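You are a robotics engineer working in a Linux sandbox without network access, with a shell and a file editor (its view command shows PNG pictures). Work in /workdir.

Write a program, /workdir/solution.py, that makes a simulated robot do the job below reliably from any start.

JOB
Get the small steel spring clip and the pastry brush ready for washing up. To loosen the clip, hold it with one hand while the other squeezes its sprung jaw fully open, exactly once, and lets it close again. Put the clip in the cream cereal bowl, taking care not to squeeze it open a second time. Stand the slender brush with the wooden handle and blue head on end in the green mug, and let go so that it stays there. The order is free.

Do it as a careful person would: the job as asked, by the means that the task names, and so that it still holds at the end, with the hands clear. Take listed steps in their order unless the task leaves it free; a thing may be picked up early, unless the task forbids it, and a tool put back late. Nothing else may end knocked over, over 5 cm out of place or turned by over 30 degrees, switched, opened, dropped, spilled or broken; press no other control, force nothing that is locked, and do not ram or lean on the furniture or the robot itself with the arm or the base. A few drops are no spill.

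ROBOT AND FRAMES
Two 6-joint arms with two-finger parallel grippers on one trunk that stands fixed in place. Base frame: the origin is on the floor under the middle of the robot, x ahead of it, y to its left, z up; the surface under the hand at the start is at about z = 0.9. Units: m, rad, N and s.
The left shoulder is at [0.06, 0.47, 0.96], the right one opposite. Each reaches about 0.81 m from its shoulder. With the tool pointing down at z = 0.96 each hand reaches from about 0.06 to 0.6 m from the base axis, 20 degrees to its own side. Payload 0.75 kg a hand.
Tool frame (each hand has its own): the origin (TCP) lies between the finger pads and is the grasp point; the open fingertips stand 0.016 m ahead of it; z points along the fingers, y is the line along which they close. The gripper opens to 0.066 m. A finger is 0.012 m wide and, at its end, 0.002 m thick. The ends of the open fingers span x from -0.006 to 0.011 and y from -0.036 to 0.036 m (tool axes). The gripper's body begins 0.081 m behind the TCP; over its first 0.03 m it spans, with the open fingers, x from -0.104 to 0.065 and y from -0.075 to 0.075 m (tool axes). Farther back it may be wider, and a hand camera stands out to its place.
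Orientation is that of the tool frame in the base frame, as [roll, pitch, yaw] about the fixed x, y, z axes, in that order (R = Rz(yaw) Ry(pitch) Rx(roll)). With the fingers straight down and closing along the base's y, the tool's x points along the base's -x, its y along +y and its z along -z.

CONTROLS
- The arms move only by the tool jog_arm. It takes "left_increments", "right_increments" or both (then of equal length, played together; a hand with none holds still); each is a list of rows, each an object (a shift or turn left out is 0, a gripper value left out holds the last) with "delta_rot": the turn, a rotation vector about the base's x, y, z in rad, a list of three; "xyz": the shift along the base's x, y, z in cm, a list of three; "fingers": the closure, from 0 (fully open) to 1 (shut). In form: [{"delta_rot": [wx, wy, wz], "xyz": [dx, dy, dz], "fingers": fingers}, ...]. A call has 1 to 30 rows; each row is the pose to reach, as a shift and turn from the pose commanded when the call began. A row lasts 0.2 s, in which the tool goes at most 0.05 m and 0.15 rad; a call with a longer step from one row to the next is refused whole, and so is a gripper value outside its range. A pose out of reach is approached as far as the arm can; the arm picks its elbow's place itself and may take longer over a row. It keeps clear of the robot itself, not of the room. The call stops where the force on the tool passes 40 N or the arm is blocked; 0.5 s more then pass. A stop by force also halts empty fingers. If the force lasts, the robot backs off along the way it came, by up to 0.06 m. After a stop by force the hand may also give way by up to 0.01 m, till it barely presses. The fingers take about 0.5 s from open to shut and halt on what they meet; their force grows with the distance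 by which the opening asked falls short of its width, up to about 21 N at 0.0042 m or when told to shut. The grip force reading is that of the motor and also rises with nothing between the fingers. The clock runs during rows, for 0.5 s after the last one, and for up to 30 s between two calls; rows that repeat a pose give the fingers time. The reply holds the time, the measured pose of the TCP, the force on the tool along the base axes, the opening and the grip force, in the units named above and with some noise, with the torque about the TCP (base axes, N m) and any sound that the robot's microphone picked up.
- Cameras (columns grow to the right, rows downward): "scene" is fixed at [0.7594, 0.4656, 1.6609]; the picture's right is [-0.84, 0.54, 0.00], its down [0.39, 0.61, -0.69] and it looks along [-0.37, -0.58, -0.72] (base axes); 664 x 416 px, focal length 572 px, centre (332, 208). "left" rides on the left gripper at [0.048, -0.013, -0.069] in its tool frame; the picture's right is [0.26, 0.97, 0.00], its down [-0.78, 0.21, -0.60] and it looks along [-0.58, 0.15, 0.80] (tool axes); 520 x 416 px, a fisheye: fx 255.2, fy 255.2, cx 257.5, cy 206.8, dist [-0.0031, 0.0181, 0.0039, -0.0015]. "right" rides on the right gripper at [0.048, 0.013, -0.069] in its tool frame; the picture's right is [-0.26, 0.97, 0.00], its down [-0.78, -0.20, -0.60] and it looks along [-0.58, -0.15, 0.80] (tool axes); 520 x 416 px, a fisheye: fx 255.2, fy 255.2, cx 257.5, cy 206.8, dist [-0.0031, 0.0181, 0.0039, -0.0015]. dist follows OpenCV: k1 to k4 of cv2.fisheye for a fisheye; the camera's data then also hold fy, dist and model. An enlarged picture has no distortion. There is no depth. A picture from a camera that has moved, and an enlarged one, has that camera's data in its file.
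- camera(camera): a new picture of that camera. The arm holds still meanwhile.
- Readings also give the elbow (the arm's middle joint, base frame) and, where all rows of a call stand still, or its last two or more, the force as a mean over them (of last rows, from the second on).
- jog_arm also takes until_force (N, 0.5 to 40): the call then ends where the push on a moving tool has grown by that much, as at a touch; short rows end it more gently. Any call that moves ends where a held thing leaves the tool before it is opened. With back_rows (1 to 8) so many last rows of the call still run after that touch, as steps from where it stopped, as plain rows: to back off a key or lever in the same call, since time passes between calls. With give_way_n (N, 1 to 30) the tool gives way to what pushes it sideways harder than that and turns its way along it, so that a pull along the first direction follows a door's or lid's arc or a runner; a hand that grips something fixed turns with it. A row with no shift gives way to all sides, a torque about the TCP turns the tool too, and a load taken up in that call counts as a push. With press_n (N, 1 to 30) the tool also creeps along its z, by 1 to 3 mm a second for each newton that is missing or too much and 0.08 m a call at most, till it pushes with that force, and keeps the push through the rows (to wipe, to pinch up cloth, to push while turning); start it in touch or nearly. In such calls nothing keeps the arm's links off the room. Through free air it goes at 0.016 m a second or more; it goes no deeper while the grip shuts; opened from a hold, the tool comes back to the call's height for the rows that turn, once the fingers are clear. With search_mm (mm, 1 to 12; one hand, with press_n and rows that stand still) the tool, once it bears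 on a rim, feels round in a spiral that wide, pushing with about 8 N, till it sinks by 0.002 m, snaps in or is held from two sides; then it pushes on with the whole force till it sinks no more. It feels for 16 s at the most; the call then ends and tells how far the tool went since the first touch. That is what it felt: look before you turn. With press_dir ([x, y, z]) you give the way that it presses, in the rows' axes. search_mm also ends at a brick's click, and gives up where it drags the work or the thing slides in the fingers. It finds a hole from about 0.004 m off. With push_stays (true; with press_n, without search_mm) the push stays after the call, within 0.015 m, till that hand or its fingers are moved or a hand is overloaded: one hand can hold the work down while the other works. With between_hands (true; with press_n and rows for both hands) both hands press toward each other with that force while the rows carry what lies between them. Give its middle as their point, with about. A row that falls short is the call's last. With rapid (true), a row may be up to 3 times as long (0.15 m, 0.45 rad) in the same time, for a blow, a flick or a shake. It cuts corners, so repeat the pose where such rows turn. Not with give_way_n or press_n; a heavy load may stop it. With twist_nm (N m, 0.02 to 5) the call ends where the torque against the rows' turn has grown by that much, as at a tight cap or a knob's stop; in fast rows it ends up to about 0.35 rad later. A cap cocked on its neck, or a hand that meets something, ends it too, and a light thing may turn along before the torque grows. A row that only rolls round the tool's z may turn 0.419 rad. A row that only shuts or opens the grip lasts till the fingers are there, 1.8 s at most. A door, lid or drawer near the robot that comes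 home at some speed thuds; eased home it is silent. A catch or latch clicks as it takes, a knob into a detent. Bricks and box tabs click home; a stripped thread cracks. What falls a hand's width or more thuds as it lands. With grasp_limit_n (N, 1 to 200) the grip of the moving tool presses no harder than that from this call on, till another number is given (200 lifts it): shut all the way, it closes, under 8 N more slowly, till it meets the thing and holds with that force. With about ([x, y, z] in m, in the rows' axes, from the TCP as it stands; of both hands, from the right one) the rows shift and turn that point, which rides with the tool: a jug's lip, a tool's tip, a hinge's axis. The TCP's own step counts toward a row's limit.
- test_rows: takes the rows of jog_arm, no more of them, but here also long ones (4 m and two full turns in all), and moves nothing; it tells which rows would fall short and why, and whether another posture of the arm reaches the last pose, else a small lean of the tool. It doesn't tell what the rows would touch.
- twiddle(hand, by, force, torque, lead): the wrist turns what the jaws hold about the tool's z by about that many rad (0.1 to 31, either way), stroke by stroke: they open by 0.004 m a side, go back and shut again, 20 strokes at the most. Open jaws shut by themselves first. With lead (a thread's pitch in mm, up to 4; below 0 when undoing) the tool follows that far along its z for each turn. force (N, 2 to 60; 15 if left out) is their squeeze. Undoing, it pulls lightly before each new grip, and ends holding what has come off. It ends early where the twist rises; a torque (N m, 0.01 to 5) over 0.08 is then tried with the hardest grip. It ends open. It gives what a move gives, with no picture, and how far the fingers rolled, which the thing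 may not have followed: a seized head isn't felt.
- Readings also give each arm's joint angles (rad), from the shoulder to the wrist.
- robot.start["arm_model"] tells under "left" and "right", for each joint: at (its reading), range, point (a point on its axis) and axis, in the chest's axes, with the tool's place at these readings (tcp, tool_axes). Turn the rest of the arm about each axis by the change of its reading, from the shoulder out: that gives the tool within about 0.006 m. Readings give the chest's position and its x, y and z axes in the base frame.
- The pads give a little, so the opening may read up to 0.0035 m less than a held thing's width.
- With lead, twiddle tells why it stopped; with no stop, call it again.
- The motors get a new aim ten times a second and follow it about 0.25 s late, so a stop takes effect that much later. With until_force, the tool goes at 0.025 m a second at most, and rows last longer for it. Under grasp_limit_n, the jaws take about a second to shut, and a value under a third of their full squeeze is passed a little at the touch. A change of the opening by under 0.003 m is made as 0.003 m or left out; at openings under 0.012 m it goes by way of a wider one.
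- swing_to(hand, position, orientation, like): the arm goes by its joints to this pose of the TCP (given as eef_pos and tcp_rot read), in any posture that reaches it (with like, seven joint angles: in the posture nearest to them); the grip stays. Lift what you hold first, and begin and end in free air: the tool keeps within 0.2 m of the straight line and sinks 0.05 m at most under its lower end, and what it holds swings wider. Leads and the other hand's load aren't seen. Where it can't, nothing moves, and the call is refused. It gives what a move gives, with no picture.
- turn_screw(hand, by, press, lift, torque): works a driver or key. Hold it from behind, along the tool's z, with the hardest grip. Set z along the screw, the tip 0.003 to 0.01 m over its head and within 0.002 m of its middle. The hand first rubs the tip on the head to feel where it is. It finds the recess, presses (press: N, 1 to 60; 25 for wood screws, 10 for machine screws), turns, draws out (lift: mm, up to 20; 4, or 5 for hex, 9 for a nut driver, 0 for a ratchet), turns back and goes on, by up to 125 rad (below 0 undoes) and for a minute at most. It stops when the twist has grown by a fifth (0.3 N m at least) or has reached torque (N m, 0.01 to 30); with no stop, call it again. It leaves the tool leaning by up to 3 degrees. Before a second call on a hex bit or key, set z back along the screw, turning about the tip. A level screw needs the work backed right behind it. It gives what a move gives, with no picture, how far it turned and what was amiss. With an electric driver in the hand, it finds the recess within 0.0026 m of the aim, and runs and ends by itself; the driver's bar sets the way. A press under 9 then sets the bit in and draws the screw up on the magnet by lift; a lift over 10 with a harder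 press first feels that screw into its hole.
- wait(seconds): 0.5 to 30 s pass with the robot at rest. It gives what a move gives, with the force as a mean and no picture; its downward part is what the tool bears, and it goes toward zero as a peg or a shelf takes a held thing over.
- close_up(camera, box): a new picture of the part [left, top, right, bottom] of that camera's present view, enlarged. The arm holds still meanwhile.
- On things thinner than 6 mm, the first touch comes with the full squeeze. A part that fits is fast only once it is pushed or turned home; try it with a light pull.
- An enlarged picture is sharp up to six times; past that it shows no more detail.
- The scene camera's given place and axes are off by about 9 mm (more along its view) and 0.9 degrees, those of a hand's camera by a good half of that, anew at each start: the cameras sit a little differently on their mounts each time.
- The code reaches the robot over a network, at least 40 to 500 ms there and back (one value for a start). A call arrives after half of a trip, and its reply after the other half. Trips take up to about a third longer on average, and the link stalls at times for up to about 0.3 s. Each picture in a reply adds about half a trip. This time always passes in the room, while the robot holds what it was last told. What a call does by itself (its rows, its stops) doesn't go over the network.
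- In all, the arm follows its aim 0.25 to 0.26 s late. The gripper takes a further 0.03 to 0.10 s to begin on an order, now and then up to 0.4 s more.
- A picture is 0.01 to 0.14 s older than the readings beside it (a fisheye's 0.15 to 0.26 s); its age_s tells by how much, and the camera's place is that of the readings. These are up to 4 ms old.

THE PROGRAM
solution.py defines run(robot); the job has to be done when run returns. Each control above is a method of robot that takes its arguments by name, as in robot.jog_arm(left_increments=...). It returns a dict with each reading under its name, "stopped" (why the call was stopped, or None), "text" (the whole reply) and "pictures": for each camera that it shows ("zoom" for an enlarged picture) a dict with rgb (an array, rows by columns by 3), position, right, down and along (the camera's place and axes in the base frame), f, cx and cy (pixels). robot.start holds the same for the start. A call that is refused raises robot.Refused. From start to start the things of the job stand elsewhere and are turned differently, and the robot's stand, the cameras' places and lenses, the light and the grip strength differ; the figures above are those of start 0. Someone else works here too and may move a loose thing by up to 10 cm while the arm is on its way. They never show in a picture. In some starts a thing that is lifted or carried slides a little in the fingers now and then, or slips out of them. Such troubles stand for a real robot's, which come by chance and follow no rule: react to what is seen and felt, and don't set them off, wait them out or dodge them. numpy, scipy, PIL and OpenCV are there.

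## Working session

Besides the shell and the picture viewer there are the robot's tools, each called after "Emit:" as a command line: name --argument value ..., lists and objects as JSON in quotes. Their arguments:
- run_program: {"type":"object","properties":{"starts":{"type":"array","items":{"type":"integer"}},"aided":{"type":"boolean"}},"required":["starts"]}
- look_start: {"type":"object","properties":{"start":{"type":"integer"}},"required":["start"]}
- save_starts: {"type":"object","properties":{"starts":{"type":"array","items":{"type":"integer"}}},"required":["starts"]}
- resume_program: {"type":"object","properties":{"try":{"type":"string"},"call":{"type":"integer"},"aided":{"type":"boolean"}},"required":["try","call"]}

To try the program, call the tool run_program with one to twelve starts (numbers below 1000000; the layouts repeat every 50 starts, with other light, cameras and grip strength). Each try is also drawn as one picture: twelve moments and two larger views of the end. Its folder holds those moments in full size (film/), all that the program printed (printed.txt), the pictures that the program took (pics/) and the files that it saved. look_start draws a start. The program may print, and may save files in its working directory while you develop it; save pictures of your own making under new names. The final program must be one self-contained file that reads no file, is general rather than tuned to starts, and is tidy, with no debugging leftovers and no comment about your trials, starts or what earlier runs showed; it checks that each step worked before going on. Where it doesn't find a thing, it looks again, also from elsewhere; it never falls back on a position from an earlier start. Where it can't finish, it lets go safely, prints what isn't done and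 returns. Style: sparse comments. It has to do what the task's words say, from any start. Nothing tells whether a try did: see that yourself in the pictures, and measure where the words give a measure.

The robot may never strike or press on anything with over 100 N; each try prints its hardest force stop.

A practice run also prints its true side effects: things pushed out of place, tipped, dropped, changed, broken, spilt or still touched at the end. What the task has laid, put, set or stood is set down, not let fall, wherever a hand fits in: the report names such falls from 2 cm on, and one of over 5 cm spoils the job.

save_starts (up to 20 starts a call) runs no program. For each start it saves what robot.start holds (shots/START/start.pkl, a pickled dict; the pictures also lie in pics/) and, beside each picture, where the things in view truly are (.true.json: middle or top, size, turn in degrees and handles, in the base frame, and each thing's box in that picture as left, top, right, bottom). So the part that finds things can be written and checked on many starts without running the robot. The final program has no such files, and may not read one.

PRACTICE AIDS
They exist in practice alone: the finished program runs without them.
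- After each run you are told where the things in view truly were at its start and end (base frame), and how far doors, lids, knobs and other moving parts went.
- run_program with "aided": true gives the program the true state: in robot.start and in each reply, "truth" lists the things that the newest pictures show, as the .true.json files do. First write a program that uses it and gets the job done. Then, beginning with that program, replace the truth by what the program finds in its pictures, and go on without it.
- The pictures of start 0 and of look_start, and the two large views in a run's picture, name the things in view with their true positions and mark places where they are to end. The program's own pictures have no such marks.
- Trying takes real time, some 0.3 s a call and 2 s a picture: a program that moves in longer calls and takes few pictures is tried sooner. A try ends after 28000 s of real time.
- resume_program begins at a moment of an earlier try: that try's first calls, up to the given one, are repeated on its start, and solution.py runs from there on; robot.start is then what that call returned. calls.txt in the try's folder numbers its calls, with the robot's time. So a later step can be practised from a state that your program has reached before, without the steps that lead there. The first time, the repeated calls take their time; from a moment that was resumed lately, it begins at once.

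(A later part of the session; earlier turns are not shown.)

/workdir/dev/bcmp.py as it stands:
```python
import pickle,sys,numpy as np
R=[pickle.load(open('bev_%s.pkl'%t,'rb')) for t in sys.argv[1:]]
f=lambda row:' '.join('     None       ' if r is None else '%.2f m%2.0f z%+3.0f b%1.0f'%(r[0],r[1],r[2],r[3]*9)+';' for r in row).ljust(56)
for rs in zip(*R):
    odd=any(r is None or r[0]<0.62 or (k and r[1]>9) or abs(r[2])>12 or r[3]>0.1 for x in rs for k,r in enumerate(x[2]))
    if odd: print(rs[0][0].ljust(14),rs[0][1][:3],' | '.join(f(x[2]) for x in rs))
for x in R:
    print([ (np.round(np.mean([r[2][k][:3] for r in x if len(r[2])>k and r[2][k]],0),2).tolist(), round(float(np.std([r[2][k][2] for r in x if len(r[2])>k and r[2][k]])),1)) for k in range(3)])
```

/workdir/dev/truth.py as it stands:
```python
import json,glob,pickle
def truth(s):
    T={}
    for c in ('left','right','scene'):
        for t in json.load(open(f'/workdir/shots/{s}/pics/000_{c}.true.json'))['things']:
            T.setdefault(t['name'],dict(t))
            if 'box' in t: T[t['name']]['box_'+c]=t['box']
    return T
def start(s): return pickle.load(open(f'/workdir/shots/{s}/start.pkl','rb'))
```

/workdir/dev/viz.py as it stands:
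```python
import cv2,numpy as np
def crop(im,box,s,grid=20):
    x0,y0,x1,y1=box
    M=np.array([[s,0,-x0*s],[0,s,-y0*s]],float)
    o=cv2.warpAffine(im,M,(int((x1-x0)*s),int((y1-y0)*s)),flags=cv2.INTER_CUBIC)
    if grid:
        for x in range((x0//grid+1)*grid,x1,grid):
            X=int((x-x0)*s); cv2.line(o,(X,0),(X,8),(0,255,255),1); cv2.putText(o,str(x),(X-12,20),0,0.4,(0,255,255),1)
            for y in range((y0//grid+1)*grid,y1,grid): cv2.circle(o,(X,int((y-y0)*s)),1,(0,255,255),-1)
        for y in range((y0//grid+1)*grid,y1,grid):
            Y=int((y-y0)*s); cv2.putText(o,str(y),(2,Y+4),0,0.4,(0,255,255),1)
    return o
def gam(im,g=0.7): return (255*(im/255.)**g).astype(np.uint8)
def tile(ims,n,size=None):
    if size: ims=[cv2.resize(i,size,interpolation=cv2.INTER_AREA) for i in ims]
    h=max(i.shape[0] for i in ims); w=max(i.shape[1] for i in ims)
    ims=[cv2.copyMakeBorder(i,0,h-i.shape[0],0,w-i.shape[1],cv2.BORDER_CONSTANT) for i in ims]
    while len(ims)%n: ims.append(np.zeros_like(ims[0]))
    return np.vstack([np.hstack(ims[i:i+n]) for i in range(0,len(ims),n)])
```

```bash
cd /workdir/dev; cat src/g_room.py; cat src/i_job.py
```

```text
# ---------------------------------------------------------------- the room

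def trace(corners):
    return np.concatenate([np.linspace(a, b, int(np.hypot(*np.subtract(b, a)) / 3) + 2)
                           for a, b in zip(corners, corners[1:])]) / 1000


# The middle of each vessel's wall, as radius and height; the mug's handle may be on any side.
WALLS = {"bowl": trace([(0, 6), (33, 6.5), (45, 13.5), (55.5, 24.3), (64, 37), (70, 51.6), (73, 66)]),
         "mug": trace([(0, 93), (37, 93), (42, 83), (64, 83), (76, 68), (72, 42), (37, 15), (37, 0)])}
BODIES = {"clip": np.array([[*p, 0.001 + 0.15 * max(0, p[2] - 0.015)] for p in [*clip_wire(0.012)[0], *CLIP_CORNERS]]),
          "brush": np.array([[x, 0, 0, 0.007] for x in np.arange(-0.2, -0.06, 0.01)]
                            + [[x, y, 0, 0.006] for x in np.arange(-0.055, 0, 0.01) for y in (-0.012, 0.012)])}
GRIPS = {"clip": HOOK, "brush": np.array([-0.145, 0.0, 0.0])}
STEMS = {"clip": unit([1.0, 0.0, 0.147]), "brush": unit([-1.0, 0.0, 0.0])}  # toward the end that is gripped
CLUTTER = TABLE + 0.115  # above the crockery


def grip_height(name, T):
    return 0.005 if name == "brush" else np.max((HOOK - CLIP_CORNERS) @ T[2, :3]) + 0.0004


def at_rest(name, T):
    """A seen pose, set level."""
    if name in WALLS:
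        R, point = np.eye(3), WALLS[name][:, 1].max() * UP
    else:
        rests = RESTS if name == "clip" else [np.eye(3), rx(np.pi)]
        R, point = rz(heading(T[:3, 0])) @ max(rests, key=lambda rest: rest[2] @ T[2, :3]), GRIPS[name]
    return through(R, point, apply(T, point))


def seated(name, grip):
    """A thing's pose in the tool frame once the pads have squared and centred it."""
    core, faces = apply(inv(grip), TIP) * [1, 0, 0] + GRIPS[name] * UP, [[0, 1, 0], np.cross(STEMS[name], [0, 1, 0])]
    axis = max(faces @ grip[:3, :3].T, key=lambda face: abs(face[1]))
    return through(rot(np.cross(axis, [0, np.sign(axis[1]), 0])) @ grip[:3, :3], core, apply(grip, core) * [1, 0, 1])


def headroom(spheres):
    """How far parts stay above the crockery, which is taller toward the wall, and ahead of the robot's mast."""
    above = spheres[:, 2] - CLUTTER - 0.5 * (spheres[:, 0] - 0.62).clip(0)
    return np.min(np.minimum(above, np.hypot(spheres[:, 0], spheres[:, 1]) - 0.1) - spheres[:, 3])


def apart(a, b):
    return np.min(cdist(a[:, :3], b[:, :3]) - a[:, 3:] - b[:, 3])


class Room:
    """Where the things of the job were last seen, and where the counter was seen to be bare."""

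    def __init__(self):
        self.things = {}
        self.bare = np.zeros(GRID.shape[:2], bool)
        self.space = self.unknown = np.zeros(GRID.shape[:2])

    def chart(self, view):
        uv = view.project(GRID)
        seen = (sample(view.free, uv) > 0.99) & (view.scale(GRID) > 450)
        near = seen & (np.abs(GRID[..., 0] - 0.4) < 0.12) & (np.abs(GRID[..., 1]) < 0.35)
        if near.sum() < 500:
            return
        tints = sample(view.tints(), uv)
        edges = sample(cv2.dilate(np.linalg.norm(view.slopes(), axis=2), np.ones((3, 3))), uv)
        plain = seen & (edges < 1.0) & (np.abs(tints - np.median(tints[near], 0)) < [3.0, 0.9, 0.7, 1.1]).all(2)
        labels, count = ndimage.label(ndimage.binary_opening(plain, iterations=2))
        sizes = np.bincount(labels[near], minlength=count + 1)
        self.bare |= (labels > 0) & (sizes[labels] > 250)
        self.refresh()

    def footprint(self, name):
        spots = apply(self.things[name], BODIES[name][::3, :3])
        return cdist(GRID.reshape(-1, 3)[:, :2], spots[:, :2]).min(1).reshape(self.bare.shape) < 0.035

    def vacate(self, name):
        """Returns where a thing lay. That place is now bare, as far as bare counter surrounds it."""
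        self.bare |= self.footprint(name) & ndimage.binary_closing(self.bare, iterations=9)
        self.refresh()
        return self.things.pop(name)

    def refresh(self):
        self.space = CELL * ndimage.distance_transform_edt(ndimage.binary_closing(self.bare))
        low = self.bare | ((np.cumsum(self.bare, 0) == 0) & (GRID[..., 0] < 0.35))
        for name in set(BODIES) & set(self.things):
            low |= self.footprint(name)
        self.unknown = ndimage.uniform_filter(ndimage.binary_dilation(
            ndimage.binary_opening(~low, iterations=4), iterations=4).astype(float), 5)

    @staticmethod
    def read(chart, points):
        cells = np.rint((np.asarray(points)[..., :2] - GRID[0, 0, :2]) / CELL).astype(int)
        return chart[tuple(np.clip(cells, 0, np.array(chart.shape) - 1).T)]

    def clearance(self, spheres, ignore=()):
        """The least distance from parts to the known things."""
        least = 1.0
        for name, T in self.things.items():
            if name in ignore:
                continue
            if name in WALLS:
                d = spheres[:, :3] - T[:3, 3]
                distance = cdist(np.c_[np.hypot(d[:, 0], d[:, 1]), d[:, 2]], WALLS[name]).min(1)
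                least = min(least, np.min(distance - spheres[:, 3]) - 0.0025)
            else:
                least = min(least, apart(spheres, placed(T, BODIES[name])))
        return least

    def risk(self, spheres):
        """How deep the bulky parts dip to where unknown things may stand."""
        bulky = spheres[spheres[:, 3] > 0.012]
        return np.max((CLUTTER - bulky[:, 2] + bulky[:, 3]).clip(0) * self.read(self.unknown, bulky))


# ------------------------------------------------------------------ the job

LOOKOUTS = [(0.45, 0.15, 0.0), (0.45, -0.15, 0.0), (0.36, 0.32, 0.5), (0.36, -0.32, -0.5), (0.58, 0.05, 0.6),
            (0.58, -0.05, -0.6), (0.6, 0.3, -0.5), (0.6, -0.3, 0.5), (0.3, 0.01, 0.0)]  # x, y, swing
CLIP_LIKELY, CLIP_SURE, BRUSH_LIKELY = 0.33, 0.4, 0.45  # match scores


def behind(T, distance):
    return T @ pose(p=[0, 0, -distance])


class Job:
    def __init__(self, robot):
        self.room, self.scene = Room(), SceneCamera(robot)
        self.arms = left, right = Arm(robot, "left"), Arm(robot, "right")
        left.other, right.other = right, left
        self.things = self.room.things
        self.missed = {name: [] for name in [*BODIES, *WALLS]}  # where each thing was expected in vain
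        self.offsets = []  # of each sighting from the one before
        self.squeezed = self.in_bowl = self.in_mug = False
        self.witness = None  # the hand that watches the mug, once the brush may be in it
        self.patience = 0

    def holder(self):
        return next((arm for arm in self.arms if arm.load), None)

    # ---- moving about

    def travel(self, arm, T):
        arm.withdraw()
        goal = None if T is None else arm.kin.inverse(T, 0)
        if goal is None:
            raise Setback("the %s arm cannot reach its next pose" % arm.hand)
        arm.move(lambda: route(self.room, arm, goal), 0.7 if arm.load else 1.0)

    def park(self, arm):
        T = pose(ry(np.pi), [0.28, 0.45 * SIDE[arm.hand], 1.17])
        if gap(arm.tool, T)[0] > 0.03:
            self.travel(arm, T)

    def face(self, arm, *view):
        self.travel(arm, plan_view(arm, *view))
        if not arm.load:
            arm.release(OPENING)

    # ---- looking

    def solids(self, view):
        lifted = self.witness or any(arm.load == "brush" for arm in self.arms)
        found = {name: SOLIDS[name].locate(view, self.things.get(name)) for name in (WALLS if lifted else SOLIDS)}
        solidshot('solids', view, found)  #D
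        return {name: T for name, (T, _) in found.items() if T is not None}

    def take_in(self, view, found):
        """Notes where things stand. A hand's view from afar is inexact, and only counts if it brings news."""
        for name, T in found.items():
            T, middle = at_rest(name, view.grounded(T)), SOLIDS[name].bounds.mean(0)
            far = 0.0 if view.tool is None else np.linalg.norm(apply(T, middle) - view.tool[:3, 3])
            offset = apply(T - self.things[name], middle) if name in self.things else None
            if offset is None or far < 0.22 or np.linalg.norm(offset) > 0.15 * far:
                self.things[name] = T
            if offset is not None:
                self.offsets.append(offset * [1, 1, 0])

    def first_look(self):
        """Takes in the counter from three sides; what the hands see corrects the scene camera's place."""
        view = self.scene.look()
        self.take_in(view, self.solids(view))
        for lookout in LOOKOUTS[1::-1]:
            self.attempt(self.survey, lookout)
        if len(self.offsets) > 2:
            view.camera = self.scene.lens.camera = shifted(view.camera, 0.7 * np.median(self.offsets, 0))
        self.take_in(view, self.solids(view))
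        self.room.chart(view)
        note('first', 1e3 * np.array(self.offsets), {n: T[:3, 3] for n, T in self.things.items()})  #D

    def survey(self, lookout=None):
        """Takes in the counter with the scene camera, or with a hand that looks at a place."""
        eye = self.scene
        if lookout:
            eye = self.holder() or self.arms[int(lookout[1] < 0)]
            self.park(eye.other)
            self.face(eye, ring(0.1, TABLE, np.arange(6)) + [*lookout[:2], 0], 0.36, 0.95, lookout[2])
        view = eye.look()
        found = self.solids(view)
        correction = eye.level(view, found) if lookout else np.eye(4)
        self.take_in(view, {name: correction @ T for name, T in found.items()})
        self.room.chart(view)
        note('survey', lookout, {n: self.things[n][:3, 3] for n in found}, lookout and np.degrees(rotvec(eye.kin.skew)))  #D
        return eye, view

    def search(self, name, lookout):
        eye, view = self.survey(lookout)
        found = []
        for place in tangles(view)[:5] if name == "clip" else []:
            close = eye.zoom(place, 0.075)
            T, score = find_clip(close)
            clipshot('spot', close, T, score)  #D
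            if score > CLIP_LIKELY:
                T = at_rest("clip", close.grounded(T))
                hemmed = 1 - self.room.read(self.room.bare, apply(T, CLIP_MIDDLE) + ring(0.06, 0, np.arange(19))).mean()
                vain = sum(gap(T, miss)[0] < 0.06 for miss in self.missed["clip"])
                found.append((T, score - 0.1 * hemmed - 0.06 * vain))
                note('spot', score, hemmed, vain, T[:3, 3])  #D
            if best_of(found)[1] > CLIP_SURE:
                break
        if best_of(found)[1] > CLIP_LIKELY:
            self.things["clip"] = best_of(found)[0]

    def need(self, name):
        """Looks from one place after another until it is known where a thing is."""
        for lookout in [None] + [(*miss[:2, 3], 0.0) for miss in self.missed[name][-1:]] + LOOKOUTS:
            if name in self.things:
                break
            if lookout in LOOKOUTS and self.holder():
                self.lay(self.holder(), self.arms)
            self.attempt(self.search, name, lookout)
        if name not in self.things:
            self.patience -= 5
            raise Setback("the %s is nowhere to be seen" % name)
        self.room.refresh()

    def update(self, name, seen):
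        """Notes a close sighting; returns how far the thing is from where it was taken to be."""
        expected = self.things.pop(name)
        if seen is None:
            self.missed[name].append(expected)
            raise Setback("the %s is not where it was" % name)
        self.things[name] = at_rest(name, seen)
        points = BODIES[name][:, :3] if name in BODIES else np.zeros((1, 3))
        note('update', name, 1e3 * (apply(self.things[name], GRIPS.get(name, UP * 0)) - apply(expected, GRIPS.get(name, UP * 0))), np.degrees(rotvec(seen[:3, :3] @ expected[:3, :3].T)))  #D
        return np.linalg.norm(apply(self.things[name], points) - apply(expected, points), axis=1).max()

    def sight(self, arm, name, afresh=False):
        if name in SOLIDS:
            view = arm.look()
            T, _ = SOLIDS[name].locate(view, self.things[name])
            solidshot('sight', view, {name: (T, _)})  #D
            return self.update(name, T)
        view = arm.zoom(apply(self.things[name], CLIP_CORNERS), 0.035 if afresh else 0.01)
        T, score = find_clip(view) if afresh else track_clip(view, self.things[name], 0.009, 0.1, UP)
        clipshot('sight', view, T, score)  #D
        return self.update(name, T if score > CLIP_LIKELY else None)

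    def check_grip(self, arm):
        """Sees how the load sits in the fingers; returns how far it has slid."""
        body, before = BODIES[arm.load][:, :3], arm.grip
        view = arm.zoom(apply(arm.tool @ before, body), 0.015) if arm.load == "clip" else arm.look()
        view.camera = arm.mount
        track, least = (track_held_clip, CLIP_LIKELY) if arm.load == "clip" else (track_held_brush, BRUSH_LIKELY)
        T, score = track(view, before)
        clipshot('held', view, T, score) if arm.load == 'clip' else solidshot('hbrush', view, {'brush': (T, score)})  #D
        if score > least:
            arm.grip = between(before, T, 0.6 if gap(before, T)[1] < 0.14 else 1.0)
        note('grip', score, arm.width, 1e3 * apply(arm.grip, HOOK), np.degrees(rotvec(arm.grip[:3, :3] @ ry(np.pi)))) if arm.load == 'clip' else note('bgrip', score, T is not None and (1e3 * apply(T - before, GRIPS['brush']), np.degrees(rotvec(T[:3, :3] @ before[:3, :3].T)))); note('name', "'name'", before[:3].round(5).tolist())  #D
        return np.linalg.norm(apply(arm.grip - before, body), axis=1).max()

    # ---- taking and laying down

    def take(self, name, plan, takers):
        """Picks a thing up as the next step needs it, else in any way that lets it be moved."""
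        for arms, makeshift, limit in ((takers, False, 3.0), (self.arms, True, np.inf)):
            T, cost, arm = min((plan(self.room, arm, makeshift) + (arm,) for arm in arms), key=lambda found: found[1])
            note('take', name, makeshift, arm.hand, cost)  #D
            if cost < limit:
                return self.pick(arm, name, inv(T) @ self.things[name])
        self.missed[name].append(self.things.pop(name))
        raise Setback("no hand can get at the %s" % name)

    def pick(self, arm, name, grip):
        self.park(arm.other)
        self.travel(arm, hover(arm, self.things[name] @ inv(grip), spare=0.35))
        arm.release(OPENING)
        view = arm.look()
        self.take_in(view, {other: T for other, T in self.solids(view).items() if other != name})
        for height, tolerance in ((0.04, 0.06), (0.014, 0.02), (0.0, 0.014)):
            moved = self.sight(arm, name, afresh=arm.way_out is None)
            T = self.things[name] @ inv(grip)
            if moved > tolerance or grasp_cost(self.room, arm, name, T, 0.2) == np.inf:
                raise Setback("the %s lies otherwise than expected" % name)
            above = hover(arm, T, spare=0.1)
            if arm.way_out is None:
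                arm.go(above)
                arm.set_width(GAPE[name])
            arm.way_out = above
            if height:
< truncated lines 303-334 >
...f, arm):
        """Opens shut fingers just above the counter, since a wire may still be caught between them."""
        grip = inv(grasp_pose("clip", np.eye(4), 0.0))
        self.lower(arm, plan_lay(self.room, arm, "clip", grip, self.arms), 0.03)
        arm.release(GAPE["clip"])
        arm.withdraw()

    def reaching(self, name, reach):
        """The arms that get to a vessel; the nearer one in any case."""
        distances = [np.linalg.norm(self.things[name][:3, 3] - arm.kin.shoulder) for arm in self.arms]
        return [arm for arm, d in zip(self.arms, distances) if d <= max(reach, min(distances))]

    # ---- the clip

    def clip_step(self):
        self.need("bowl")
        arm, takers = self.holder(), self.reaching("bowl", 0.77)
        if arm is None:
            self.in_bowl = self.squeezed and "clip" not in self.things and self.clip_in_bowl()
            if not self.in_bowl:
                self.need("clip")
                self.take("clip", plan_clip_grasp, takers)
            return
        self.park(arm.other)
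        self.check_grip(arm)
        plan = plan_drop(self.room, arm, arm.grip)[0] if self.squeezed else plan_meeting(self.room, arm)
        if plan is None:
            self.lay(arm, takers)
        elif self.squeezed:
            self.put_in_bowl(arm, plan)
        else:
            self.squeeze(arm.other, self.meet(arm, *plan), plan[1])

    def meet(self, holder, clip, side):
        """Brings the other hand's fingers around lever and stem; returns the clip's pose as that hand sees it."""
        arm, (ready, width) = holder.other, pinch(0, side, 0.002)
        self.travel(holder, clip @ inv(holder.grip))
        self.check_grip(holder)
        note('room', side, pinch_room(holder.grip, side))  #D
        if pinch_room(holder.grip, side) < 0:
            raise Setback("the clip has slid in the fingers")
        clip = holder.tool @ holder.grip
        arm.release(OPENING)
        self.travel(arm, behind(clip @ ready, 0.07))
        for distance, doubt in ((0.035, 0.033), (0.0, 0.009), (0.0, 0.006)):
            view = arm.zoom(apply(clip, CLIP_CORNERS), doubt + 0.003)
            seen, score = track_clip(view, clip, doubt, 0.2, clip[:3, 1], 0.015, upto=0.04)
            if seen is not None:
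                hide_fingers(view, seen @ inv(holder.grip), holder.width)
                seen, score = polish_clip(view, seen, clip_wire(0.0015), 0.008, depth=0.12)
            clipshot('meet', view, seen, score)  #D
            if score < CLIP_SURE - 0.03 * holder.mishaps:
                raise Setback("the %s hand does not see the clip" % arm.hand)
            note('meet', score, 1e3 * apply(inv(clip) @ seen, COIL) - 1e3 * COIL, np.degrees(rotvec(clip[:3, :3].T @ seen[:3, :3])))  #D
            clip = seen
            if arm.way_out is None:
                arm.set_width(width + 0.014)
                arm.go(behind(clip @ ready, 0.06))
            arm.way_out = behind(clip @ ready, 0.075)
            arm.go(behind(clip @ ready, distance), 0.3, 0.002)
        return clip

    def squeeze(self, arm, clip, side):
        """Opens the jaw and lets it close, with no halt in the first half of its travel, where it could bounce."""
        def work(goal, widths):
            """Hand and fingers go in step, from where the fingers are to this sixth of the travel."""
            now = np.argmin(np.abs(widths - arm.width))
            steps = list(range(goal, now, 1 if goal < now else -1))[::-1] or [goal]
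            path = [arm.kin.inverse(clip @ poses[step], -0.3) for step in steps]
            arm.follow([arm.q if q is None else q for q in path], 0.3, list(widths[steps]))
            note('close', steps, arm.width, arm.other.width, 1e3 * (arm.tool - clip @ poses[goal])[:3, 3])  #D

        def opened():
            view = arm.zoom(apply(clip, CLIP_CORNERS), 0.008)
            T, share, score = track_jaw(view, clip); clipshot('jaw%.2f' % share, view, T, score, share * JAW_TRAVEL); note('jaw', share, score, (TRUE('clip jaw') or {}).get('now')); return share  #D
            return track_jaw(view, clip)[1]

        poses, spans = map(np.array, zip(*[pinch(step / 6, side) for step in range(7)]))
        closing, opening = spans - 0.002, np.r_[spans[0] + 0.014, spans[1:]]
        try:
            work(4, closing)
            if opened() < 0.1:
                raise Setback("the fingers missed the lever")
            work(5, closing)
            work(6, closing)
            seen = opened()
            arm.set_width(0.0)
            note('full', arm.width)  #D
            self.squeezed = seen > 0.9 or 0.0105 < arm.width < 0.018 or opened() > 0.9
        finally:
            work(4, opening)
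            work(0, opening)
            arm.release(opening[0])
        arm.withdraw()
        if not self.squeezed:
            raise Setback("the jaw did not open fully")

    def put_in_bowl(self, arm, T):
        above = hover(arm, T, placed(arm.grip, BODIES["clip"]), 0.4)
        bowl = self.things["bowl"][:3, 3]
        self.travel(arm, above)
        for share, tolerance in ((0.5, 0.04), (1.0, 0.015)):
            if self.sight(arm, "bowl") > tolerance:
                raise Setback("the bowl stands otherwise than expected")
            if self.check_grip(arm) > 0.008:
                raise Setback("the clip has slid in the fingers")
            shift = self.things["bowl"][:3, 3] - bowl
            if arm.line(shifted(above, shift), shifted(T, shift)) is None:
                raise Setback("the bowl is farther than expected")
            if arm.way_out is None:
                arm.go(shifted(above, shift))
            arm.way_out = shifted(above, shift)
            arm.go(shifted(between(above, T, share), shift), 0.3, 0.005 * share, 2)
        note('drop', apply(arm.tool @ arm.grip, CLIP_MIDDLE) - self.things['bowl'][:3, 3]); self.scene.zoom(T[:3, 3], 0.1); note(TRUE('wire hanging clip'))  #D
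        arm.release(0.026)
        arm.withdraw()

    def clip_in_bowl(self):
        arm = min(self.arms, key=lambda arm: gap(arm.tool, self.things["bowl"])[0])
        self.park(arm.other)
        for swing in (0.0, 0.7, -0.7):
            inside = apply(self.things["bowl"], ring(0.055, 0.025, np.arange(6)))
            self.face(arm, inside, 0.24, 1.1, swing)
            self.sight(arm, "bowl")
            view = arm.zoom(inside, 0.015)
            T, score = find_clip(view, self.things["bowl"][2, 3] + 0.012)
            clipshot('inbowl', view, T, score)  #D
            if score > CLIP_LIKELY - 0.06 and np.linalg.norm(apply(T, CLIP_MIDDLE) - inside.mean(0)) < 0.06:
                return True
        return False

    # ---- the brush

    def brush_step(self):
        self.need("mug")
        arm = self.holder()
        if arm is None:
            self.in_mug = self.witness is not None and self.brush_in_mug(self.witness)
            if not self.in_mug:
                self.need("brush")
                self.take("brush", plan_brush_grasp, self.arms)
            return
        self.check_grip(arm)
        stance = plan_stand(self.room, arm, arm.grip)
        if stance is None:
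            self.lay(arm, self.reaching("mug", 0.0))
        else:
            self.stand_in_mug(arm, stance)

    def close_mug(self, eye):
        view = eye.zoom(apply(self.things["mug"], SOLIDS["mug"].bounds), 0.06 if eye is self.scene else 0.03)
        T, _ = SOLIDS["mug"].locate(view, self.things["mug"])
        solidshot('mug', view, {'mug': (T, _)})  #D
        return None if T is None else at_rest("mug", T)

    def hanging(self, eye, arm, slide):
        """One camera's sight of the held brush, which may have turned in the fingers:
        its pose from the mug, the line of sight and the score."""
        mug, solid = self.close_mug(eye), SOLIDS["brush"]
        if mug is None:
            return None, None, 0.0
        expected = mug @ inv(self.things["mug"]) @ arm.tool @ arm.grip
        view = eye.zoom(apply(expected, solid.bounds), 0.03 + 0.05 * slide)
        turns = [rot(b * view.camera[:3, 2]) @ expected[:3, :3] @ ry(a)
                 for a in np.linspace(-slide, slide, 2 * int(slide / 0.07) + 1) for b in (-0.04, 0, 0.04)]
        T, score = solid.search(view, turns, apply(expected, GRIPS["brush"]), 0.04, 0.015, 0.02, GRIPS["brush"])
        hand = through(arm.tool[:3, :3], apply(arm.grip, GRIPS["brush"]), apply(T, GRIPS["brush"]))
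        hide_fingers(view, hand, arm.width)
        T, score = best_of([(T, score), solid.fit(view, T, 0.01)])
        solidshot('watch', view, {'brush': (T, score)})  #D
        return inv(mug) @ T, unit(T[:3, 3] - view.camera[:3, 3]), score

    def watch(self, arm):
        """Brings the brush's grip and the mug's place into line with what the other hand and the scene camera see."""
        def adopt(seen):
            self.things["mug"] = pose(p=apply(arm.tool @ arm.grip - seen, GRIPS["brush"]))
            arm.grip = inv(arm.tool) @ self.things["mug"] @ seen

        before, (seen, ray, score) = (self.things["mug"], arm.grip), self.hanging(arm.other, arm, 0.6)
        if score > 0.25:
            note('watch', 1e3 * seen[:3, 3], np.degrees(rotvec((arm.tool @ arm.grip)[:3, :3].T @ seen[:3, :3])), brush_truth())  #D
            adopt(seen)
            second, other_ray, other_score = self.hanging(self.scene, arm, 0.15)
            if other_score > BRUSH_LIKELY:
                across, miss = np.cross(ray, other_ray), np.cross((second - seen)[:3, 3], other_ray)
                further = across @ miss / (across @ across + 0.15)
                note('scene', 1e3 * further, 1e3 * np.linalg.norm(miss - further * across), 1e3 * (seen[:3, 3] + further * ray))  #D
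                if np.linalg.norm(miss - further * across) < 0.008 and abs(further) < 0.025:
                    return adopt(shifted(seen, further * ray))
        if score < BRUSH_LIKELY:
            self.things["mug"], arm.grip = before
            raise Setback("the %s hand does not see the brush" % arm.other.hand)

    def face_mug(self, eye, swing, postures=()):
        column = np.concatenate([ring(0.035, z, np.arange(6)) for z in np.arange(0, 0.34, 0.04)])
        self.face(eye, apply(self.things["mug"], column), 0.28, 0.35, -swing * SIDE[eye.hand], postures)

    def stand_in_mug(self, arm, stance):
        def aim(height):
            return stand_pose(self.room, arm, arm.grip, *stance, height)

        eye = arm.other
        postures = [arm.kin.inverse(T, 0) for T in (aim(OVER_MUG), aim(MUG_FLOOR), behind(aim(MUG_FLOOR), 0.07))]
        self.park(eye)
        self.witness = eye
        self.travel(arm, aim(OVER_MUG + 0.015))
        self.face_mug(eye, RANDOM.uniform(0.3, 0.8), postures)
        view = eye.look()
        eye.level(view, self.solids(view))
        for _ in range(5):
            if self.sight(eye, "mug") > 0.05:
                raise Setback("the mug stands otherwise than expected")
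            sighted = self.things["mug"]
            self.watch(arm)
            if gap(arm.tool, aim(OVER_MUG - 0.008))[0] < 0.007 and gap(arm.tool, aim(0))[1] < 0.08:
                break
            arm.go(aim(OVER_MUG - 0.008), 0.3, 0.003)
        else:
            raise Setback("the brush does not come to rest over the mug")
        arm.way_out = aim(OVER_MUG - 0.008)
        arm.go(aim(OVER_MUG - 0.018), 0.3, 0.003, 1)
        arm.go(aim(MUG_FLOOR), 0.3)
        self.scene.zoom(sighted[:3, 3] + 0.1 * UP, 0.13); note('low', brush_truth())  #D
        self.things["mug"] = sighted
        if self.sight(eye, "mug") > 0.02:
            raise Setback("the mug has moved")
        self.things["brush"] = arm.tool @ arm.grip
        arm.release(0.045)
        arm.way_out = behind(arm.tool, 0.07)
        self.park(arm)

    def handle_in_mug(self, eye):
        """The pose of the brush, if this camera sees its handle rise out of the mug."""
        mug = self.close_mug(eye)
        if mug is None:
            return None
        view = eye.zoom(apply(mug, box([-0.07, -0.07, 0.07], [0.07, 0.07, 0.2])), 0.03)
        below_rim = np.concatenate([ring(r, z, np.arange(0, 6.2, 0.4)) for r, z in ((0.055, -0.05), MUG[-1])])
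        hide(view, apply(mug, below_rim), 0)
        leans = np.array([rz(a) @ ry(lean) for a in np.arange(0, 6.2, 0.2) for lean in (0.25, 0.4, 0.55)])
        T, score = best_of(SOLIDS["brush"].search(view, leans @ rz(spin) @ ry(np.pi / 2), apply(mug, 0.037 * UP),
                                                  0.02, 0.015, 0.06) for spin in (0.0, 0.5, -0.5, 1.1, -1.1))
        solidshot('stood', view, {'brush': (T, score)}); note('stood', score, 1e3 * (T - mug)[:3, 3], T[:3, 0], brush_truth())  #D
        return shifted(T, (self.things["mug"] - T)[:3, 3]) if score > 0.55 and gap(T, mug)[0] < 0.12 else None

    def brush_in_mug(self, eye):
        """Takes two sightings, since from one side a brush behind the mug can look the same."""
        self.park(eye.other)
        seen = [self.handle_in_mug(self.scene)]
        for swing in (None, 0.1, 0.9, 0.45):
            if swing:
                self.face_mug(eye, swing)
            seen = [T for T in seen + [self.handle_in_mug(eye)] if T is not None]
            if seen:
                self.things["brush"] = seen[-1]
            if len(seen) > 1:
                return True
        self.witness = None
        self.things.pop("brush", None)
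        return False

    # ---- the whole

    def attempt(self, step, *arguments):
        try:
            step(*arguments)
            return True
        except Exception as trouble:  # a refused call or a failed fit must not leave a thing in the air either
            print("Setback: %s." % trouble)
            return False

    def persist(self, step, done):
        self.patience = 24
        while not done() and self.patience > 0:
            self.patience -= 1
            if not self.attempt(step):
                for arm in sorted(self.arms, key=lambda arm: bool(arm.load)):
                    self.attempt(arm.withdraw)
                    arm.mishaps += 1
                    if arm.load and arm.mishaps > 4:
                        self.attempt(self.check_grip, arm)
                        self.attempt(self.lay, arm, self.arms)
                    if not arm.load and arm.width < SHUT:
                        self.attempt(self.empty, arm)
        for _ in range(3):
            if self.holder():
                self.attempt(self.lay, self.holder())

    def run(self):
        self.first_look()
        self.persist(self.clip_step, lambda: self.in_bowl)
        if not self.holder():
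            self.persist(self.brush_step, lambda: self.in_mug)
        for arm in self.arms:
            self.attempt(self.park, arm)
        parts = {"squeezing the clip": self.squeezed, "the clip in the bowl": self.in_bowl,
                 "the brush in the mug": self.in_mug}
        missing = [part for part, done in parts.items() if not done]
        print("Not done: %s." % ", ".join(missing) if missing else "Done.")


def run(robot):
    Job(robot).run()
```

```bash
cd /workdir/dev; grep -n "def pick" -A 62 src/i_job.py; grep -n "def grasp_cost" -A 28 src/h_plan.py; python bcmp.py old new
```

```text
172:    def pick(self, arm, name, grip):
173-        self.park(arm.other)
174-        self.travel(arm, hover(arm, self.things[name] @ inv(grip), spare=0.35))
175-        arm.release(OPENING)
176-        view = arm.look()
177-        self.take_in(view, {other: T for other, T in self.solids(view).items() if other != name})
178-        for height, tolerance in ((0.04, 0.06), (0.014, 0.02), (0.0, 0.014)):
179-            moved = self.sight(arm, name, afresh=arm.way_out is None)
180-            T = self.things[name] @ inv(grip)
181-            if moved > tolerance or grasp_cost(self.room, arm, name, T, 0.2) == np.inf:
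182-                raise Setback("the %s lies otherwise than expected" % name)
183-            above = hover(arm, T, spare=0.1)
184-            if arm.way_out is None:
185-                arm.go(above)
186-                arm.set_width(GAPE[name])
187-            arm.way_out = above
188-            if height:
189-                arm.go(between(T, above, height / (above - T)[2, 3]), 0.3, 0.002 + height / 20)
190-        if grip_height(name, self.things[name]) < 0.02:
191-            arm.touch_down(T)
192-        else:
193-            arm.go(T, 0.25, 0.002)
194-        arm.set_width(0.0)
195-        note('closed', arm.width)  #D
196-        if not 0.006 < arm.width < 0.027:
197-            arm.release(GAPE[name])
198-            raise Setback("the fingers missed the %s" % name)
199-        lying = self.room.vacate(name)
200-        arm.load, arm.grip, arm.mishaps = name, seated(name, inv(arm.tool) @ lying), 0
201-        arm.floor = apply(lying, GRIPS[name])[2] - grip_height(name, lying)
202-        arm.withdraw()
203-
204-    def lower(self, arm, T, height):
205-        if T is None:
206-            raise Setback("there is no free place on the counter")
207-        self.park(arm.other)
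208-        self.travel(arm, hover(arm, T))
209-        arm.way_out = arm.tool
210-        arm.go(shifted(T, height * UP), 0.3, 0.003)
211-
212-    def lay(self, arm, takers=()):
213-        name, T = arm.load, plan_lay(self.room, arm, arm.load, arm.grip, takers)
214-        self.lower(arm, T, 0.015)
215-        arm.touch_down(shifted(T, 0.002 * UP))
216-        self.things[name], self.witness = at_rest(name, arm.tool @ arm.grip), None
217-        arm.release(GAPE[name])
218-        arm.withdraw()
219-
220-    def empty(self, arm):
221-        """Opens shut fingers just above the counter, since a wire may still be caught between them."""
222-        grip = inv(grasp_pose("clip", np.eye(4), 0.0))
223-        self.lower(arm, plan_lay(self.room, arm, "clip", grip, self.arms), 0.03)
224-        arm.release(GAPE["clip"])
225-        arm.withdraw()
226-
227-    def reaching(self, name, reach):
228-        """The arms that get to a vessel; the nearer one in any case."""
229-        distances = [np.linalg.norm(self.things[name][:3, 3] - arm.kin.shoulder) for arm in self.arms]
230-        return [arm for arm, d in zip(self.arms, distances) if d <= max(reach, min(distances))]
231-
232-    # ---- the clip
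233-
234-    def clip_step(self):
95:def grasp_cost(room, arm, name, T, spare=1.3):
96-    q = arm.kin.inverse(T, spare)
97-    above = None if q is None else hover(arm, T, spare=spare / 2)
98-    if above is None:
99-        return np.inf
100-    parts = arm.spheres(q, GAPE[name])
101-    bulky = parts[parts[:, 3] > 0.012]
102-    clearance = min(room.clearance(parts + np.r_[s * (above - T)[:3, 3], 0], [name]) for s in (0, 0.25, 0.5))
103-    if clearance < 0.007 * (spare - 1) or np.min(bulky[:, 2] - bulky[:, 3]) < TABLE + 0.022:
104-        return np.inf
105-    return 0.5 * strain(q) + 60 * short(clearance, 0.018) + 15 * room.risk(parts)
106-
107-
108-def plan_clip_grasp(room, arm, makeshift=False):
109-    """The tool's pose on the hook, leaning away from the lever (or None), and its cost.
110-    A makeshift grasp only serves to move the clip, and may be on the coil."""
111-    lying = room.things["clip"]
112-
113-    def tool(x):
114-        along = -HOOK[0] if makeshift and x[3] > 0 and lying[2, 2] > 0.7 else -0.0075 * abs(lying[2, 1])
115-        return grasp_pose("clip", lying, *x[:3], along, makeshift and x[4] > 0)
116-
117-    def cost(x):
118-        return grasp_cost(room, arm, "clip", tool(x), spare) + np.abs(x[:3] - [pitch, 0, 0]) @ [1, 2, 2.5]
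119-
120-    pitch, roll, yaw, spare = (0.0, 0.4, 0.35, 0.8) if makeshift else (0.4, 0.25, 0.2, 1.3)
121-    x, least = cheapest(cost, [-0.6 if makeshift else 0.12, -roll, -yaw, -1, -1], [0.62, roll, yaw, 1, 1])
122-    return (None if x is None else tool(x)), least
123-
020_start1044  099 0.73 m15 z+14 b0; 0.98 m 7 z+14 b0; 0.98 m 3 z+11 b0;    | 0.73 m15 z+14 b0; 0.98 m 7 z+14 b0; 0.98 m 3 z+11 b0;   
020_start1119  116 0.92 m13 z+13 b0; 0.78 m45 z +8 b0;                      | 0.92 m13 z+13 b0; 0.78 m45 z +8 b0;                     
020_start329   098 0.84 m15 z +8 b0; 0.94 m11 z+10 b0; 0.96 m 4 z+10 b0;    | 0.87 m17 z+14 b0; 0.94 m11 z+10 b0; 0.96 m 4 z+10 b0;   
020_start547   096 0.99 m13 z+11 b0;      None                              | 0.99 m13 z+11 b0;      None                             
020_start826   137 0.80 m20 z+12 b0; 0.51 m 6 z+10 b0; 0.95 m 3 z+12 b0;    | 0.80 m20 z+12 b0; 0.51 m 6 z+10 b0; 0.95 m 4 z+12 b0;   
022_start2103  105 0.95 m 9 z +2 b0; 0.77 m 8 z -1 b0; 0.62 m 3 z -2 b0;    | 0.95 m 9 z +2 b0; 0.77 m 8 z -1 b0; 0.62 m 3 z -2 b0;   
022_start2205  098 0.85 m12 z +9 b0;      None                              | 0.85 m12 z +9 b0;      None                             
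022_start2306  140 0.96 m16 z+15 b0; 0.96 m 9 z +6 b0; 0.94 m 3 z +3 b0;    | 0.96 m16 z+15 b0; 0.96 m 9 z +6 b0; 0.94 m 3 z +3 b0;   
022_start2813  099 0.99 m12 z+12 b0; 0.90 m 3 z+10 b0; 0.65 m 2 z +8 b0;    | 0.99 m12 z+12 b0; 0.90 m 3 z+10 b0; 0.65 m 2 z +8 b0;   
022_start2914  101 0.99 m15 z+12 b0; 0.73 m 6 z +8 b0; 0.99 m 3 z +6 b0;    | 0.99 m15 z+12 b0; 0.73 m 6 z +8 b0; 0.99 m 3 z +6 b0;   
022_start3025  098 0.85 m11 z +8 b0;      None                              | 0.85 m11 z +8 b0;      None                             
023_start3418  099 0.78 m24 z+17 b3; 0.92 m92 z+12 b1;                      | 0.83 m24 z+16 b3; 0.92 m92 z+13 b1;                     
023_start3520  098 0.95 m16 z+14 b0; 0.88 m 5 z+10 b0; 0.70 m 2 z +9 b0;    | 0.95 m16 z+14 b0; 0.88 m 5 z+10 b0; 0.70 m 2 z +9 b0;   
023_start3621  090 0.99 m34 z +7 b0; 0.66 m15 z +5 b0; 0.99 m 5 z +6 b0;    | 0.99 m34 z +7 b0; 0.66 m15 z +5 b0; 0.99 m 5 z +6 b0;   
023_start4027  131 0.91 m23 z+22 b0; 0.96 m 8 z+13 b0; 0.96 m 6 z +8 b0;    | 0.91 m23 z+22 b0; 0.96 m 8 z+13 b0; 0.96 m 6 z +8 b0;   
024_start5000  088 0.90 m18 z+14 b0; 0.62 m 5 z+11 b0; 0.99 m 4 z +7 b0;    | 0.90 m18 z+14 b0; 0.62 m 5 z+11 b0; 0.99 m 4 z +7 b0;   
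024_start5326  127 0.98 m22 z+17 b0; 0.78 m 9 z+17 b0; 0.99 m 3 z+16 b0;    | 0.98 m22 z+17 b0; 0.78 m 9 z+17 b0; 0.99 m 3 z+16 b0;   
024_start5379  090 0.92 m20 z+18 b0; 0.70 m10 z+15 b0; 0.99 m 8 z+10 b0;    | 0.92 m20 z+18 b0; 0.70 m10 z+15 b0; 0.99 m 8 z+10 b0;   
024_start5430  105 0.73 m12 z+10 b0; 0.83 m63 z +5 b0;                      | 0.73 m12 z+10 b0; 0.83 m63 z +5 b0;                     
024_start5481  099 0.83 m30 z+22 b1; 0.91 m 7 z+16 b0; 0.93 m 6 z+11 b0;    | 0.89 m27 z+18 b1; 0.95 m 5 z+14 b0; 0.96 m 6 z+10 b0;   
024_start5532  092 0.99 m15 z+15 b0; 0.70 m 7 z+11 b0; 0.99 m 3 z+10 b0;    | 0.99 m15 z+15 b0; 0.70 m 7 z+11 b0; 0.99 m 3 z+10 b0;   
024_start5585  094 0.91 m16 z +8 b4; 0.87 m 4 z +5 b0; 0.64 m 2 z +3 b0;    | 0.94 m15 z +6 b4; 0.87 m 3 z +5 b0; 0.64 m 2 z +3 b0;   
025_start5687  091 0.73 m11 z +6 b0;      None                              | 0.73 m11 z +6 b0;      None                             
025_start5840  091 0.85 m16 z+14 b0; 0.64 m11 z +5 b3; 0.96 m 2 z +6 b0;    | 0.88 m15 z+13 b0; 0.64 m10 z +5 b3; 0.96 m 2 z +6 b0;   
025_start6044  099 0.99 m13 z+12 b0;      None                              | 0.99 m13 z+12 b0;      None                             
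025_start6197  091 0.90 m13 z+12 b0; 0.93 m50 z+16 b0;                      | 0.90 m13 z+12 b0; 0.93 m50 z+16 b0;                     
026_start6286  101 0.99 m18 z+16 b0; 0.98 m 6 z+11 b0; 0.98 m 3 z +8 b0;    | 0.99 m18 z+16 b0; 0.98 m 6 z+11 b0; 0.98 m 3 z +8 b0;   
026_start6426  092 0.87 m22 z+18 b0; 0.70 m 6 z+15 b0; 0.94 m 7 z+10 b0;    | 0.87 m22 z+18 b0; 0.70 m 6 z+15 b0; 0.94 m 7 z+10 b0;   
026_start6494  096 0.70 m14 z+14 b0; 0.94 m 2 z+13 b0; 0.98 m 4 z +9 b0;    | 0.70 m14 z+14 b0; 0.94 m 2 z+13 b0; 0.98 m 4 z +9 b0;   
026_start6543  124 0.67 m19 z+15 b0; 0.93 m 6 z +9 b1; 0.94 m 3 z +7 b1;    | 0.67 m19 z+15 b0; 0.96 m 6 z +9 b1; 0.95 m 3 z +6 b1;   
026_start6664  096 0.99 m16 z+13 b0; 0.76 m 5 z +9 b0; 0.99 m 4 z +6 b0;    | 0.99 m16 z+13 b0; 0.76 m 5 z +9 b0; 0.99 m 4 z +6 b0;   
026_start6720  095 0.99 m16 z+14 b0; 0.81 m 5 z+10 b0; 0.99 m 2 z +8 b0;    | 0.99 m16 z+14 b0; 0.81 m 5 z+10 b0; 0.99 m 2 z +8 b0;   
027_start7002  096 0.97 m12 z +7 b0; 0.70 m 9 z +4 b0; 0.98 m 3 z +4 b0;    | 0.97 m12 z +7 b0; 0.70 m 9 z +4 b0; 0.98 m 3 z +4 b0;   
027_start7053  092 0.85 m13 z -5 b0; 0.62 m10 z -6 b0; 0.96 m 3 z -6 b0;    | 0.85 m13 z -6 b0; 0.62 m 9 z -6 b0; 0.96 m 3 z -6 b0;   
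027_start7156  089 0.70 m15 z+10 b3; 0.90 m 5 z +7 b5; 0.89 m 3 z +5 b5;    | 0.84 m 8 z +3 b4; 0.96 m 2 z +3 b5; 0.94 m 2 z +1 b5;   
027_start7207  093 0.83 m17 z +8 b0; 0.61 m 8 z +3 b2; 0.93 m 3 z +4 b1;    | 0.83 m17 z +8 b0; 0.61 m 8 z +3 b2; 0.93 m 3 z +4 b1;   
027_start7361  090 0.61 m15 z +7 b4;      None                              | 0.63 m15 z +6 b4; 0.97 m 6 z +1 b2;                     
027_start7361  111 0.61 m17 z +7 b3; 0.86 m32 z-19 b2;                      | 0.89 m16 z +7 b3; 0.97 m 7 z +1 b3;                     
027_start7361  121 0.73 m25 z-17 b3; 0.74 m 5 z-12 b3;                      | 0.92 m17 z +6 b4; 0.88 m 3 z +3 b3;                     
027_start7361  132 0.61 m17 z +7 b3;      None                              | 0.82 m16 z +6 b4; 0.75 m19 z-10 b4;                     
027_start7361  149 0.66 m15 z +8 b3;      None                              | 0.84 m15 z +7 b3; 0.82 m11 z -3 b5;                     
027_start7361  173 0.58 m16 z +8 b5;      None                              | 0.64 m16 z +6 b5; 0.87 m16 z -7 b4;                     
027_start7361  190 0.63 m16 z +7 b4;      None                              | 0.72 m15 z +7 b4; 0.82 m10 z -2 b4;                     
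027_start7361  202 0.62 m16 z +7 b4;      None                              | 0.71 m16 z +7 b4; 0.91 m 6 z +1 b4;                     
027_start7361  220 0.61 m15 z +7 b3;      None                              | 0.76 m15 z +7 b3; 0.87 m 6 z +2 b4;                     
027_start7361  242 0.61 m15 z +7 b5;      None                              | 0.65 m15 z +6 b5; 0.95 m 6 z +1 b3;                     
027_start7361  255 0.51 m17 z +7 b3; 0.81 m31 z-18 b4;                      | 0.57 m16 z +7 b3; 0.87 m15 z -6 b4;                     
027_start7361  265 0.71 m22 z-15 b4; 0.74 m 2 z-12 b3; 0.84 m22 z +4 b1;    | 0.79 m14 z -4 b5; 0.80 m 9 z +3 b3; 0.82 m 1 z +3 b1;   
027_start7361  315 0.62 m15 z +7 b4;      None                              | 0.66 m15 z +7 b4; 0.86 m 6 z +2 b4;                     
027_start7361  332 0.63 m15 z +7 b3;      None                              | 0.72 m15 z +7 b3; 0.91 m 6 z +2 b3;                     
027_start7361  348 0.63 m15 z +7 b4;      None                              | 0.71 m15 z +7 b4; 0.98 m 7 z +1 b3;                     
027_start7361  364 0.62 m15 z +7 b4;      None                              | 0.74 m15 z +7 b4; 0.88 m 4 z +3 b4;                     
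027_start7361  390 0.62 m15 z +7 b1;      None                              | 0.76 m15 z +6 b1; 0.83 m 5 z +2 b4;                     
027_start7361  406 0.62 m15 z +8 b4;      None                              | 0.71 m15 z +7 b4;      None                             
027_start7361  418 0.61 m16 z +7 b3; 0.84 m32 z-19 b3;                      | 0.98 m16 z +7 b3; 0.86 m 5 z +3 b4;                     
027_start7361  427 0.71 m17 z +6 b4; 0.71 m26 z-14 b5;                      | 0.97 m17 z +6 b4; 0.82 m 2 z +4 b4;                     
027_start7413  090 0.99 m12 z+12 b0;      None                              | 0.99 m12 z+12 b0;      None                             
027_start7517  092 0.91 m17 z+16 b0; 0.93 m 7 z +9 b0; 0.92 m 4 z +6 b0;    | 0.91 m17 z+16 b0; 0.93 m 7 z +9 b0; 0.92 m 4 z +6 b0;   
027_start7568  089 0.89 m24 z+16 b0;      None                              | 0.89 m24 z+16 b0;      None                             
[([0.83, 15.19, 8.98], 5.4), ([0.82, 9.65, 5.75], 7.2), ([0.91, 3.77, 5.02], 3.6)]
[([0.86, 14.89, 9.11], 4.3), ([0.84, 8.39, 5.95], 4.9), ([0.91, 3.41, 4.93], 3.6)]
```

```bash
cd /workdir/dev; cat bset.py; cat lib.py; cat build.py; ls ../runs | tail -30
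```

```text
from lib import *
import os,json
from evall import tposes
out=[]
for d in sorted(glob.glob('/workdir/runs/02[0-7]_*')):
    run=os.path.basename(d); s=int(run.split('start')[1]); tp=tposes(truth(s%50))
    if 'brush' not in tp: continue
    names=[os.path.basename(f)[:-5] for f in sorted(glob.glob(d+'/pics/*.json')) if ('left' in f or 'right' in f) and 'true' not in f]
    def tool(n):
        p=json.load(open(f'{d}/pics/{n}.json')); return pose(np.c_[p['right'],p['down'],p['along']],p['position'])@inv(MOUNT[n[4:]])
    T=[tool(n) for n in names]; M={}; k=0
    for i in range(len(names)-2):
        a,b=names[i:i+2]; h=a[4:]
        if b[4:]==h and int(b[:3])==int(a[:3])+1 and gap(T[i],T[i+1])[0]<0.002:
            seq=[b]
            for j in (i+2,i+3):
                if j<len(names) and names[j][4:]==h and T[j][2,3]<0.99: seq.append(names[j])
                else: break
            if len(seq)>1 and np.linalg.norm((T[i+2][:3,3]-apply(tp['brush'],GRIPS['brush']))[:2])<0.05 and (k==0 or s==7361):
                if h not in M: M[h]=fit_mount(View(filepic(run,'000_'+h)),h,0.0659)[0]
                out.append((run,h,M[h],at_rest('brush',tp['brush']),seq))
            k+=1
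pickle.dump(out,open('bset.pkl','wb')); print(len(out))
v=View(filepic('027_start7361','095_right'))
for r,c in ((30,195),(130,236),(230,268)): print(v.rgb[r,c:c+28].T)
import glob,pickle,sys,time
for _f in sorted(glob.glob('/workdir/dev/src/*.py')): exec(compile(open(_f).read(),_f,'exec'))
from viz import crop,gam,tile
from truth import truth,start
np.set_printoptions(precision=2,suppress=True,linewidth=170)
def load(run):
    st,log=pickle.load(open(glob.glob(f'/workdir/runs/{run}/log.pkl')[-1],'rb')); return st,log
def pic(r):
    p=dict(list(r['pictures'].values())[0]); p['rgb']=cv2.imdecode(p['rgb'],-1); return p
def joints(run,h):
    st,log=load(run); K=Kinematics(st['arm_model'][h],np.array(st['chest position'])); Q=lambda r:np.array(r[h+'_joint angles'])[[0,1,3,4,5,6]]
    cmd=K.forward(Q(st)); out=[]
    for i,(n,k,r) in enumerate(log):
        if h+'_increments' in k:
            x=k[h+'_increments'][-1]; cmd=pose(rot(x['delta_rot'])@cmd[:3,:3],cmd[:3,3]+np.array(x['xyz'])/100)
            if r['stopped']: cmd=K.forward(Q(r))
            out.append((i+1,r['time'],len(k[h+'_increments']),K.inverse(cmd,-0.3),Q(r),r))
    return out
def views(run):
    vs,tr=pickle.load(open(f'/workdir/runs/{run}/views.pkl','rb')); out=[]
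    for tag,d in vs:
        v=View.__new__(View); v.__dict__.update(d); v._slopes=None; v._tints=None; out.append((tag,v))
    return out,tr
def draw(v,lines,pts=(),col=(0,0,255),im=None):
    im=gam(v.rgb[:,:,::-1]).copy() if im is None else im
    for L in lines: cv2.polylines(im,[np.clip(v.project(np.array(L))*16,-1e6,1e6).astype(np.int32)],False,col,1,cv2.LINE_AA,4)
    if len(pts):
        for p in np.clip(v.project(np.array(pts)),-1e4,1e4): cv2.circle(im,(int(p[0]*16),int(p[1]*16)),14,col,-1,cv2.LINE_AA,4)
    return im
def clipdraw(v,T,txt='',opened=0):
    im=draw(v,[] if T is None else [apply(T,CLIP_BODY),apply(T,(CLIP_LEVER-COIL)@ry(opened).T+COIL),apply(T,COIL+COIL_TURNS[:30])]); cv2.putText(im,txt,(5,25),0,0.8,(0,255,255),2); return im
_MM={}
def logview(run,c,skew=(0,0,0)):
    st,log=load(run); n,k,r=log[c-1]; h=k['camera']; v=View(pic(r))
    if h!='scene':
        if (run,h) not in _MM: _MM[run,h]=fit_mount(View(st['pictures'][h]),h,0.0659)[0]
        w=[x[2][h+'_gripper_width'] for x in [(0,0,st)]+log[:c] if h+'_gripper_width' in x[2]][-1]
        t=v.camera@inv(MOUNT[h]); v.tool=pose(rot(np.radians(skew))@t[:3,:3],t[:3,3]); v.camera=v.tool@_MM[run,h]; hide_fingers(v,v.tool,w)
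    return v,{t['name']:t for t in r.get('truth') or []}
def filepic(run,name):
    import json
    d=f'/workdir/runs/{run}/pics/{name}'; p=json.load(open(d+'.json')); p['rgb']=cv2.imread(d+'.png')[:,:,::-1]; return p
import glob,sys
src=''.join(open(f).read() for f in sorted(glob.glob('/workdir/dev/src/*.py')))
if len(sys.argv)>1 and sys.argv[1]=='final':
    src=''.join(l for l in src.splitlines(True) if not l.rstrip().endswith('#D'))
else: src+=''.join(open('/workdir/dev/'+f).read() for f in sys.argv[1:])+open('/workdir/dev/harness.py').read()
compile(src,'solution.py','exec'); open('/workdir/solution.py','w').write(src); print(len(src.splitlines()),'lines')
025_start5942
025_start5993
025_start6044
025_start6095
025_start6146
025_start6197
026_start6236
026_start6286
026_start6315
026_start6372
026_start6426
026_start6494
026_start6543
026_start6598
026_start6649
026_start6664
026_start6720
026_start6755
027_start7002
027_start7053
027_start7104
027_start7156
027_start7207
027_start7259
027_start7310
027_start7361
027_start7413
027_start7466
027_start7517
027_start7568
```

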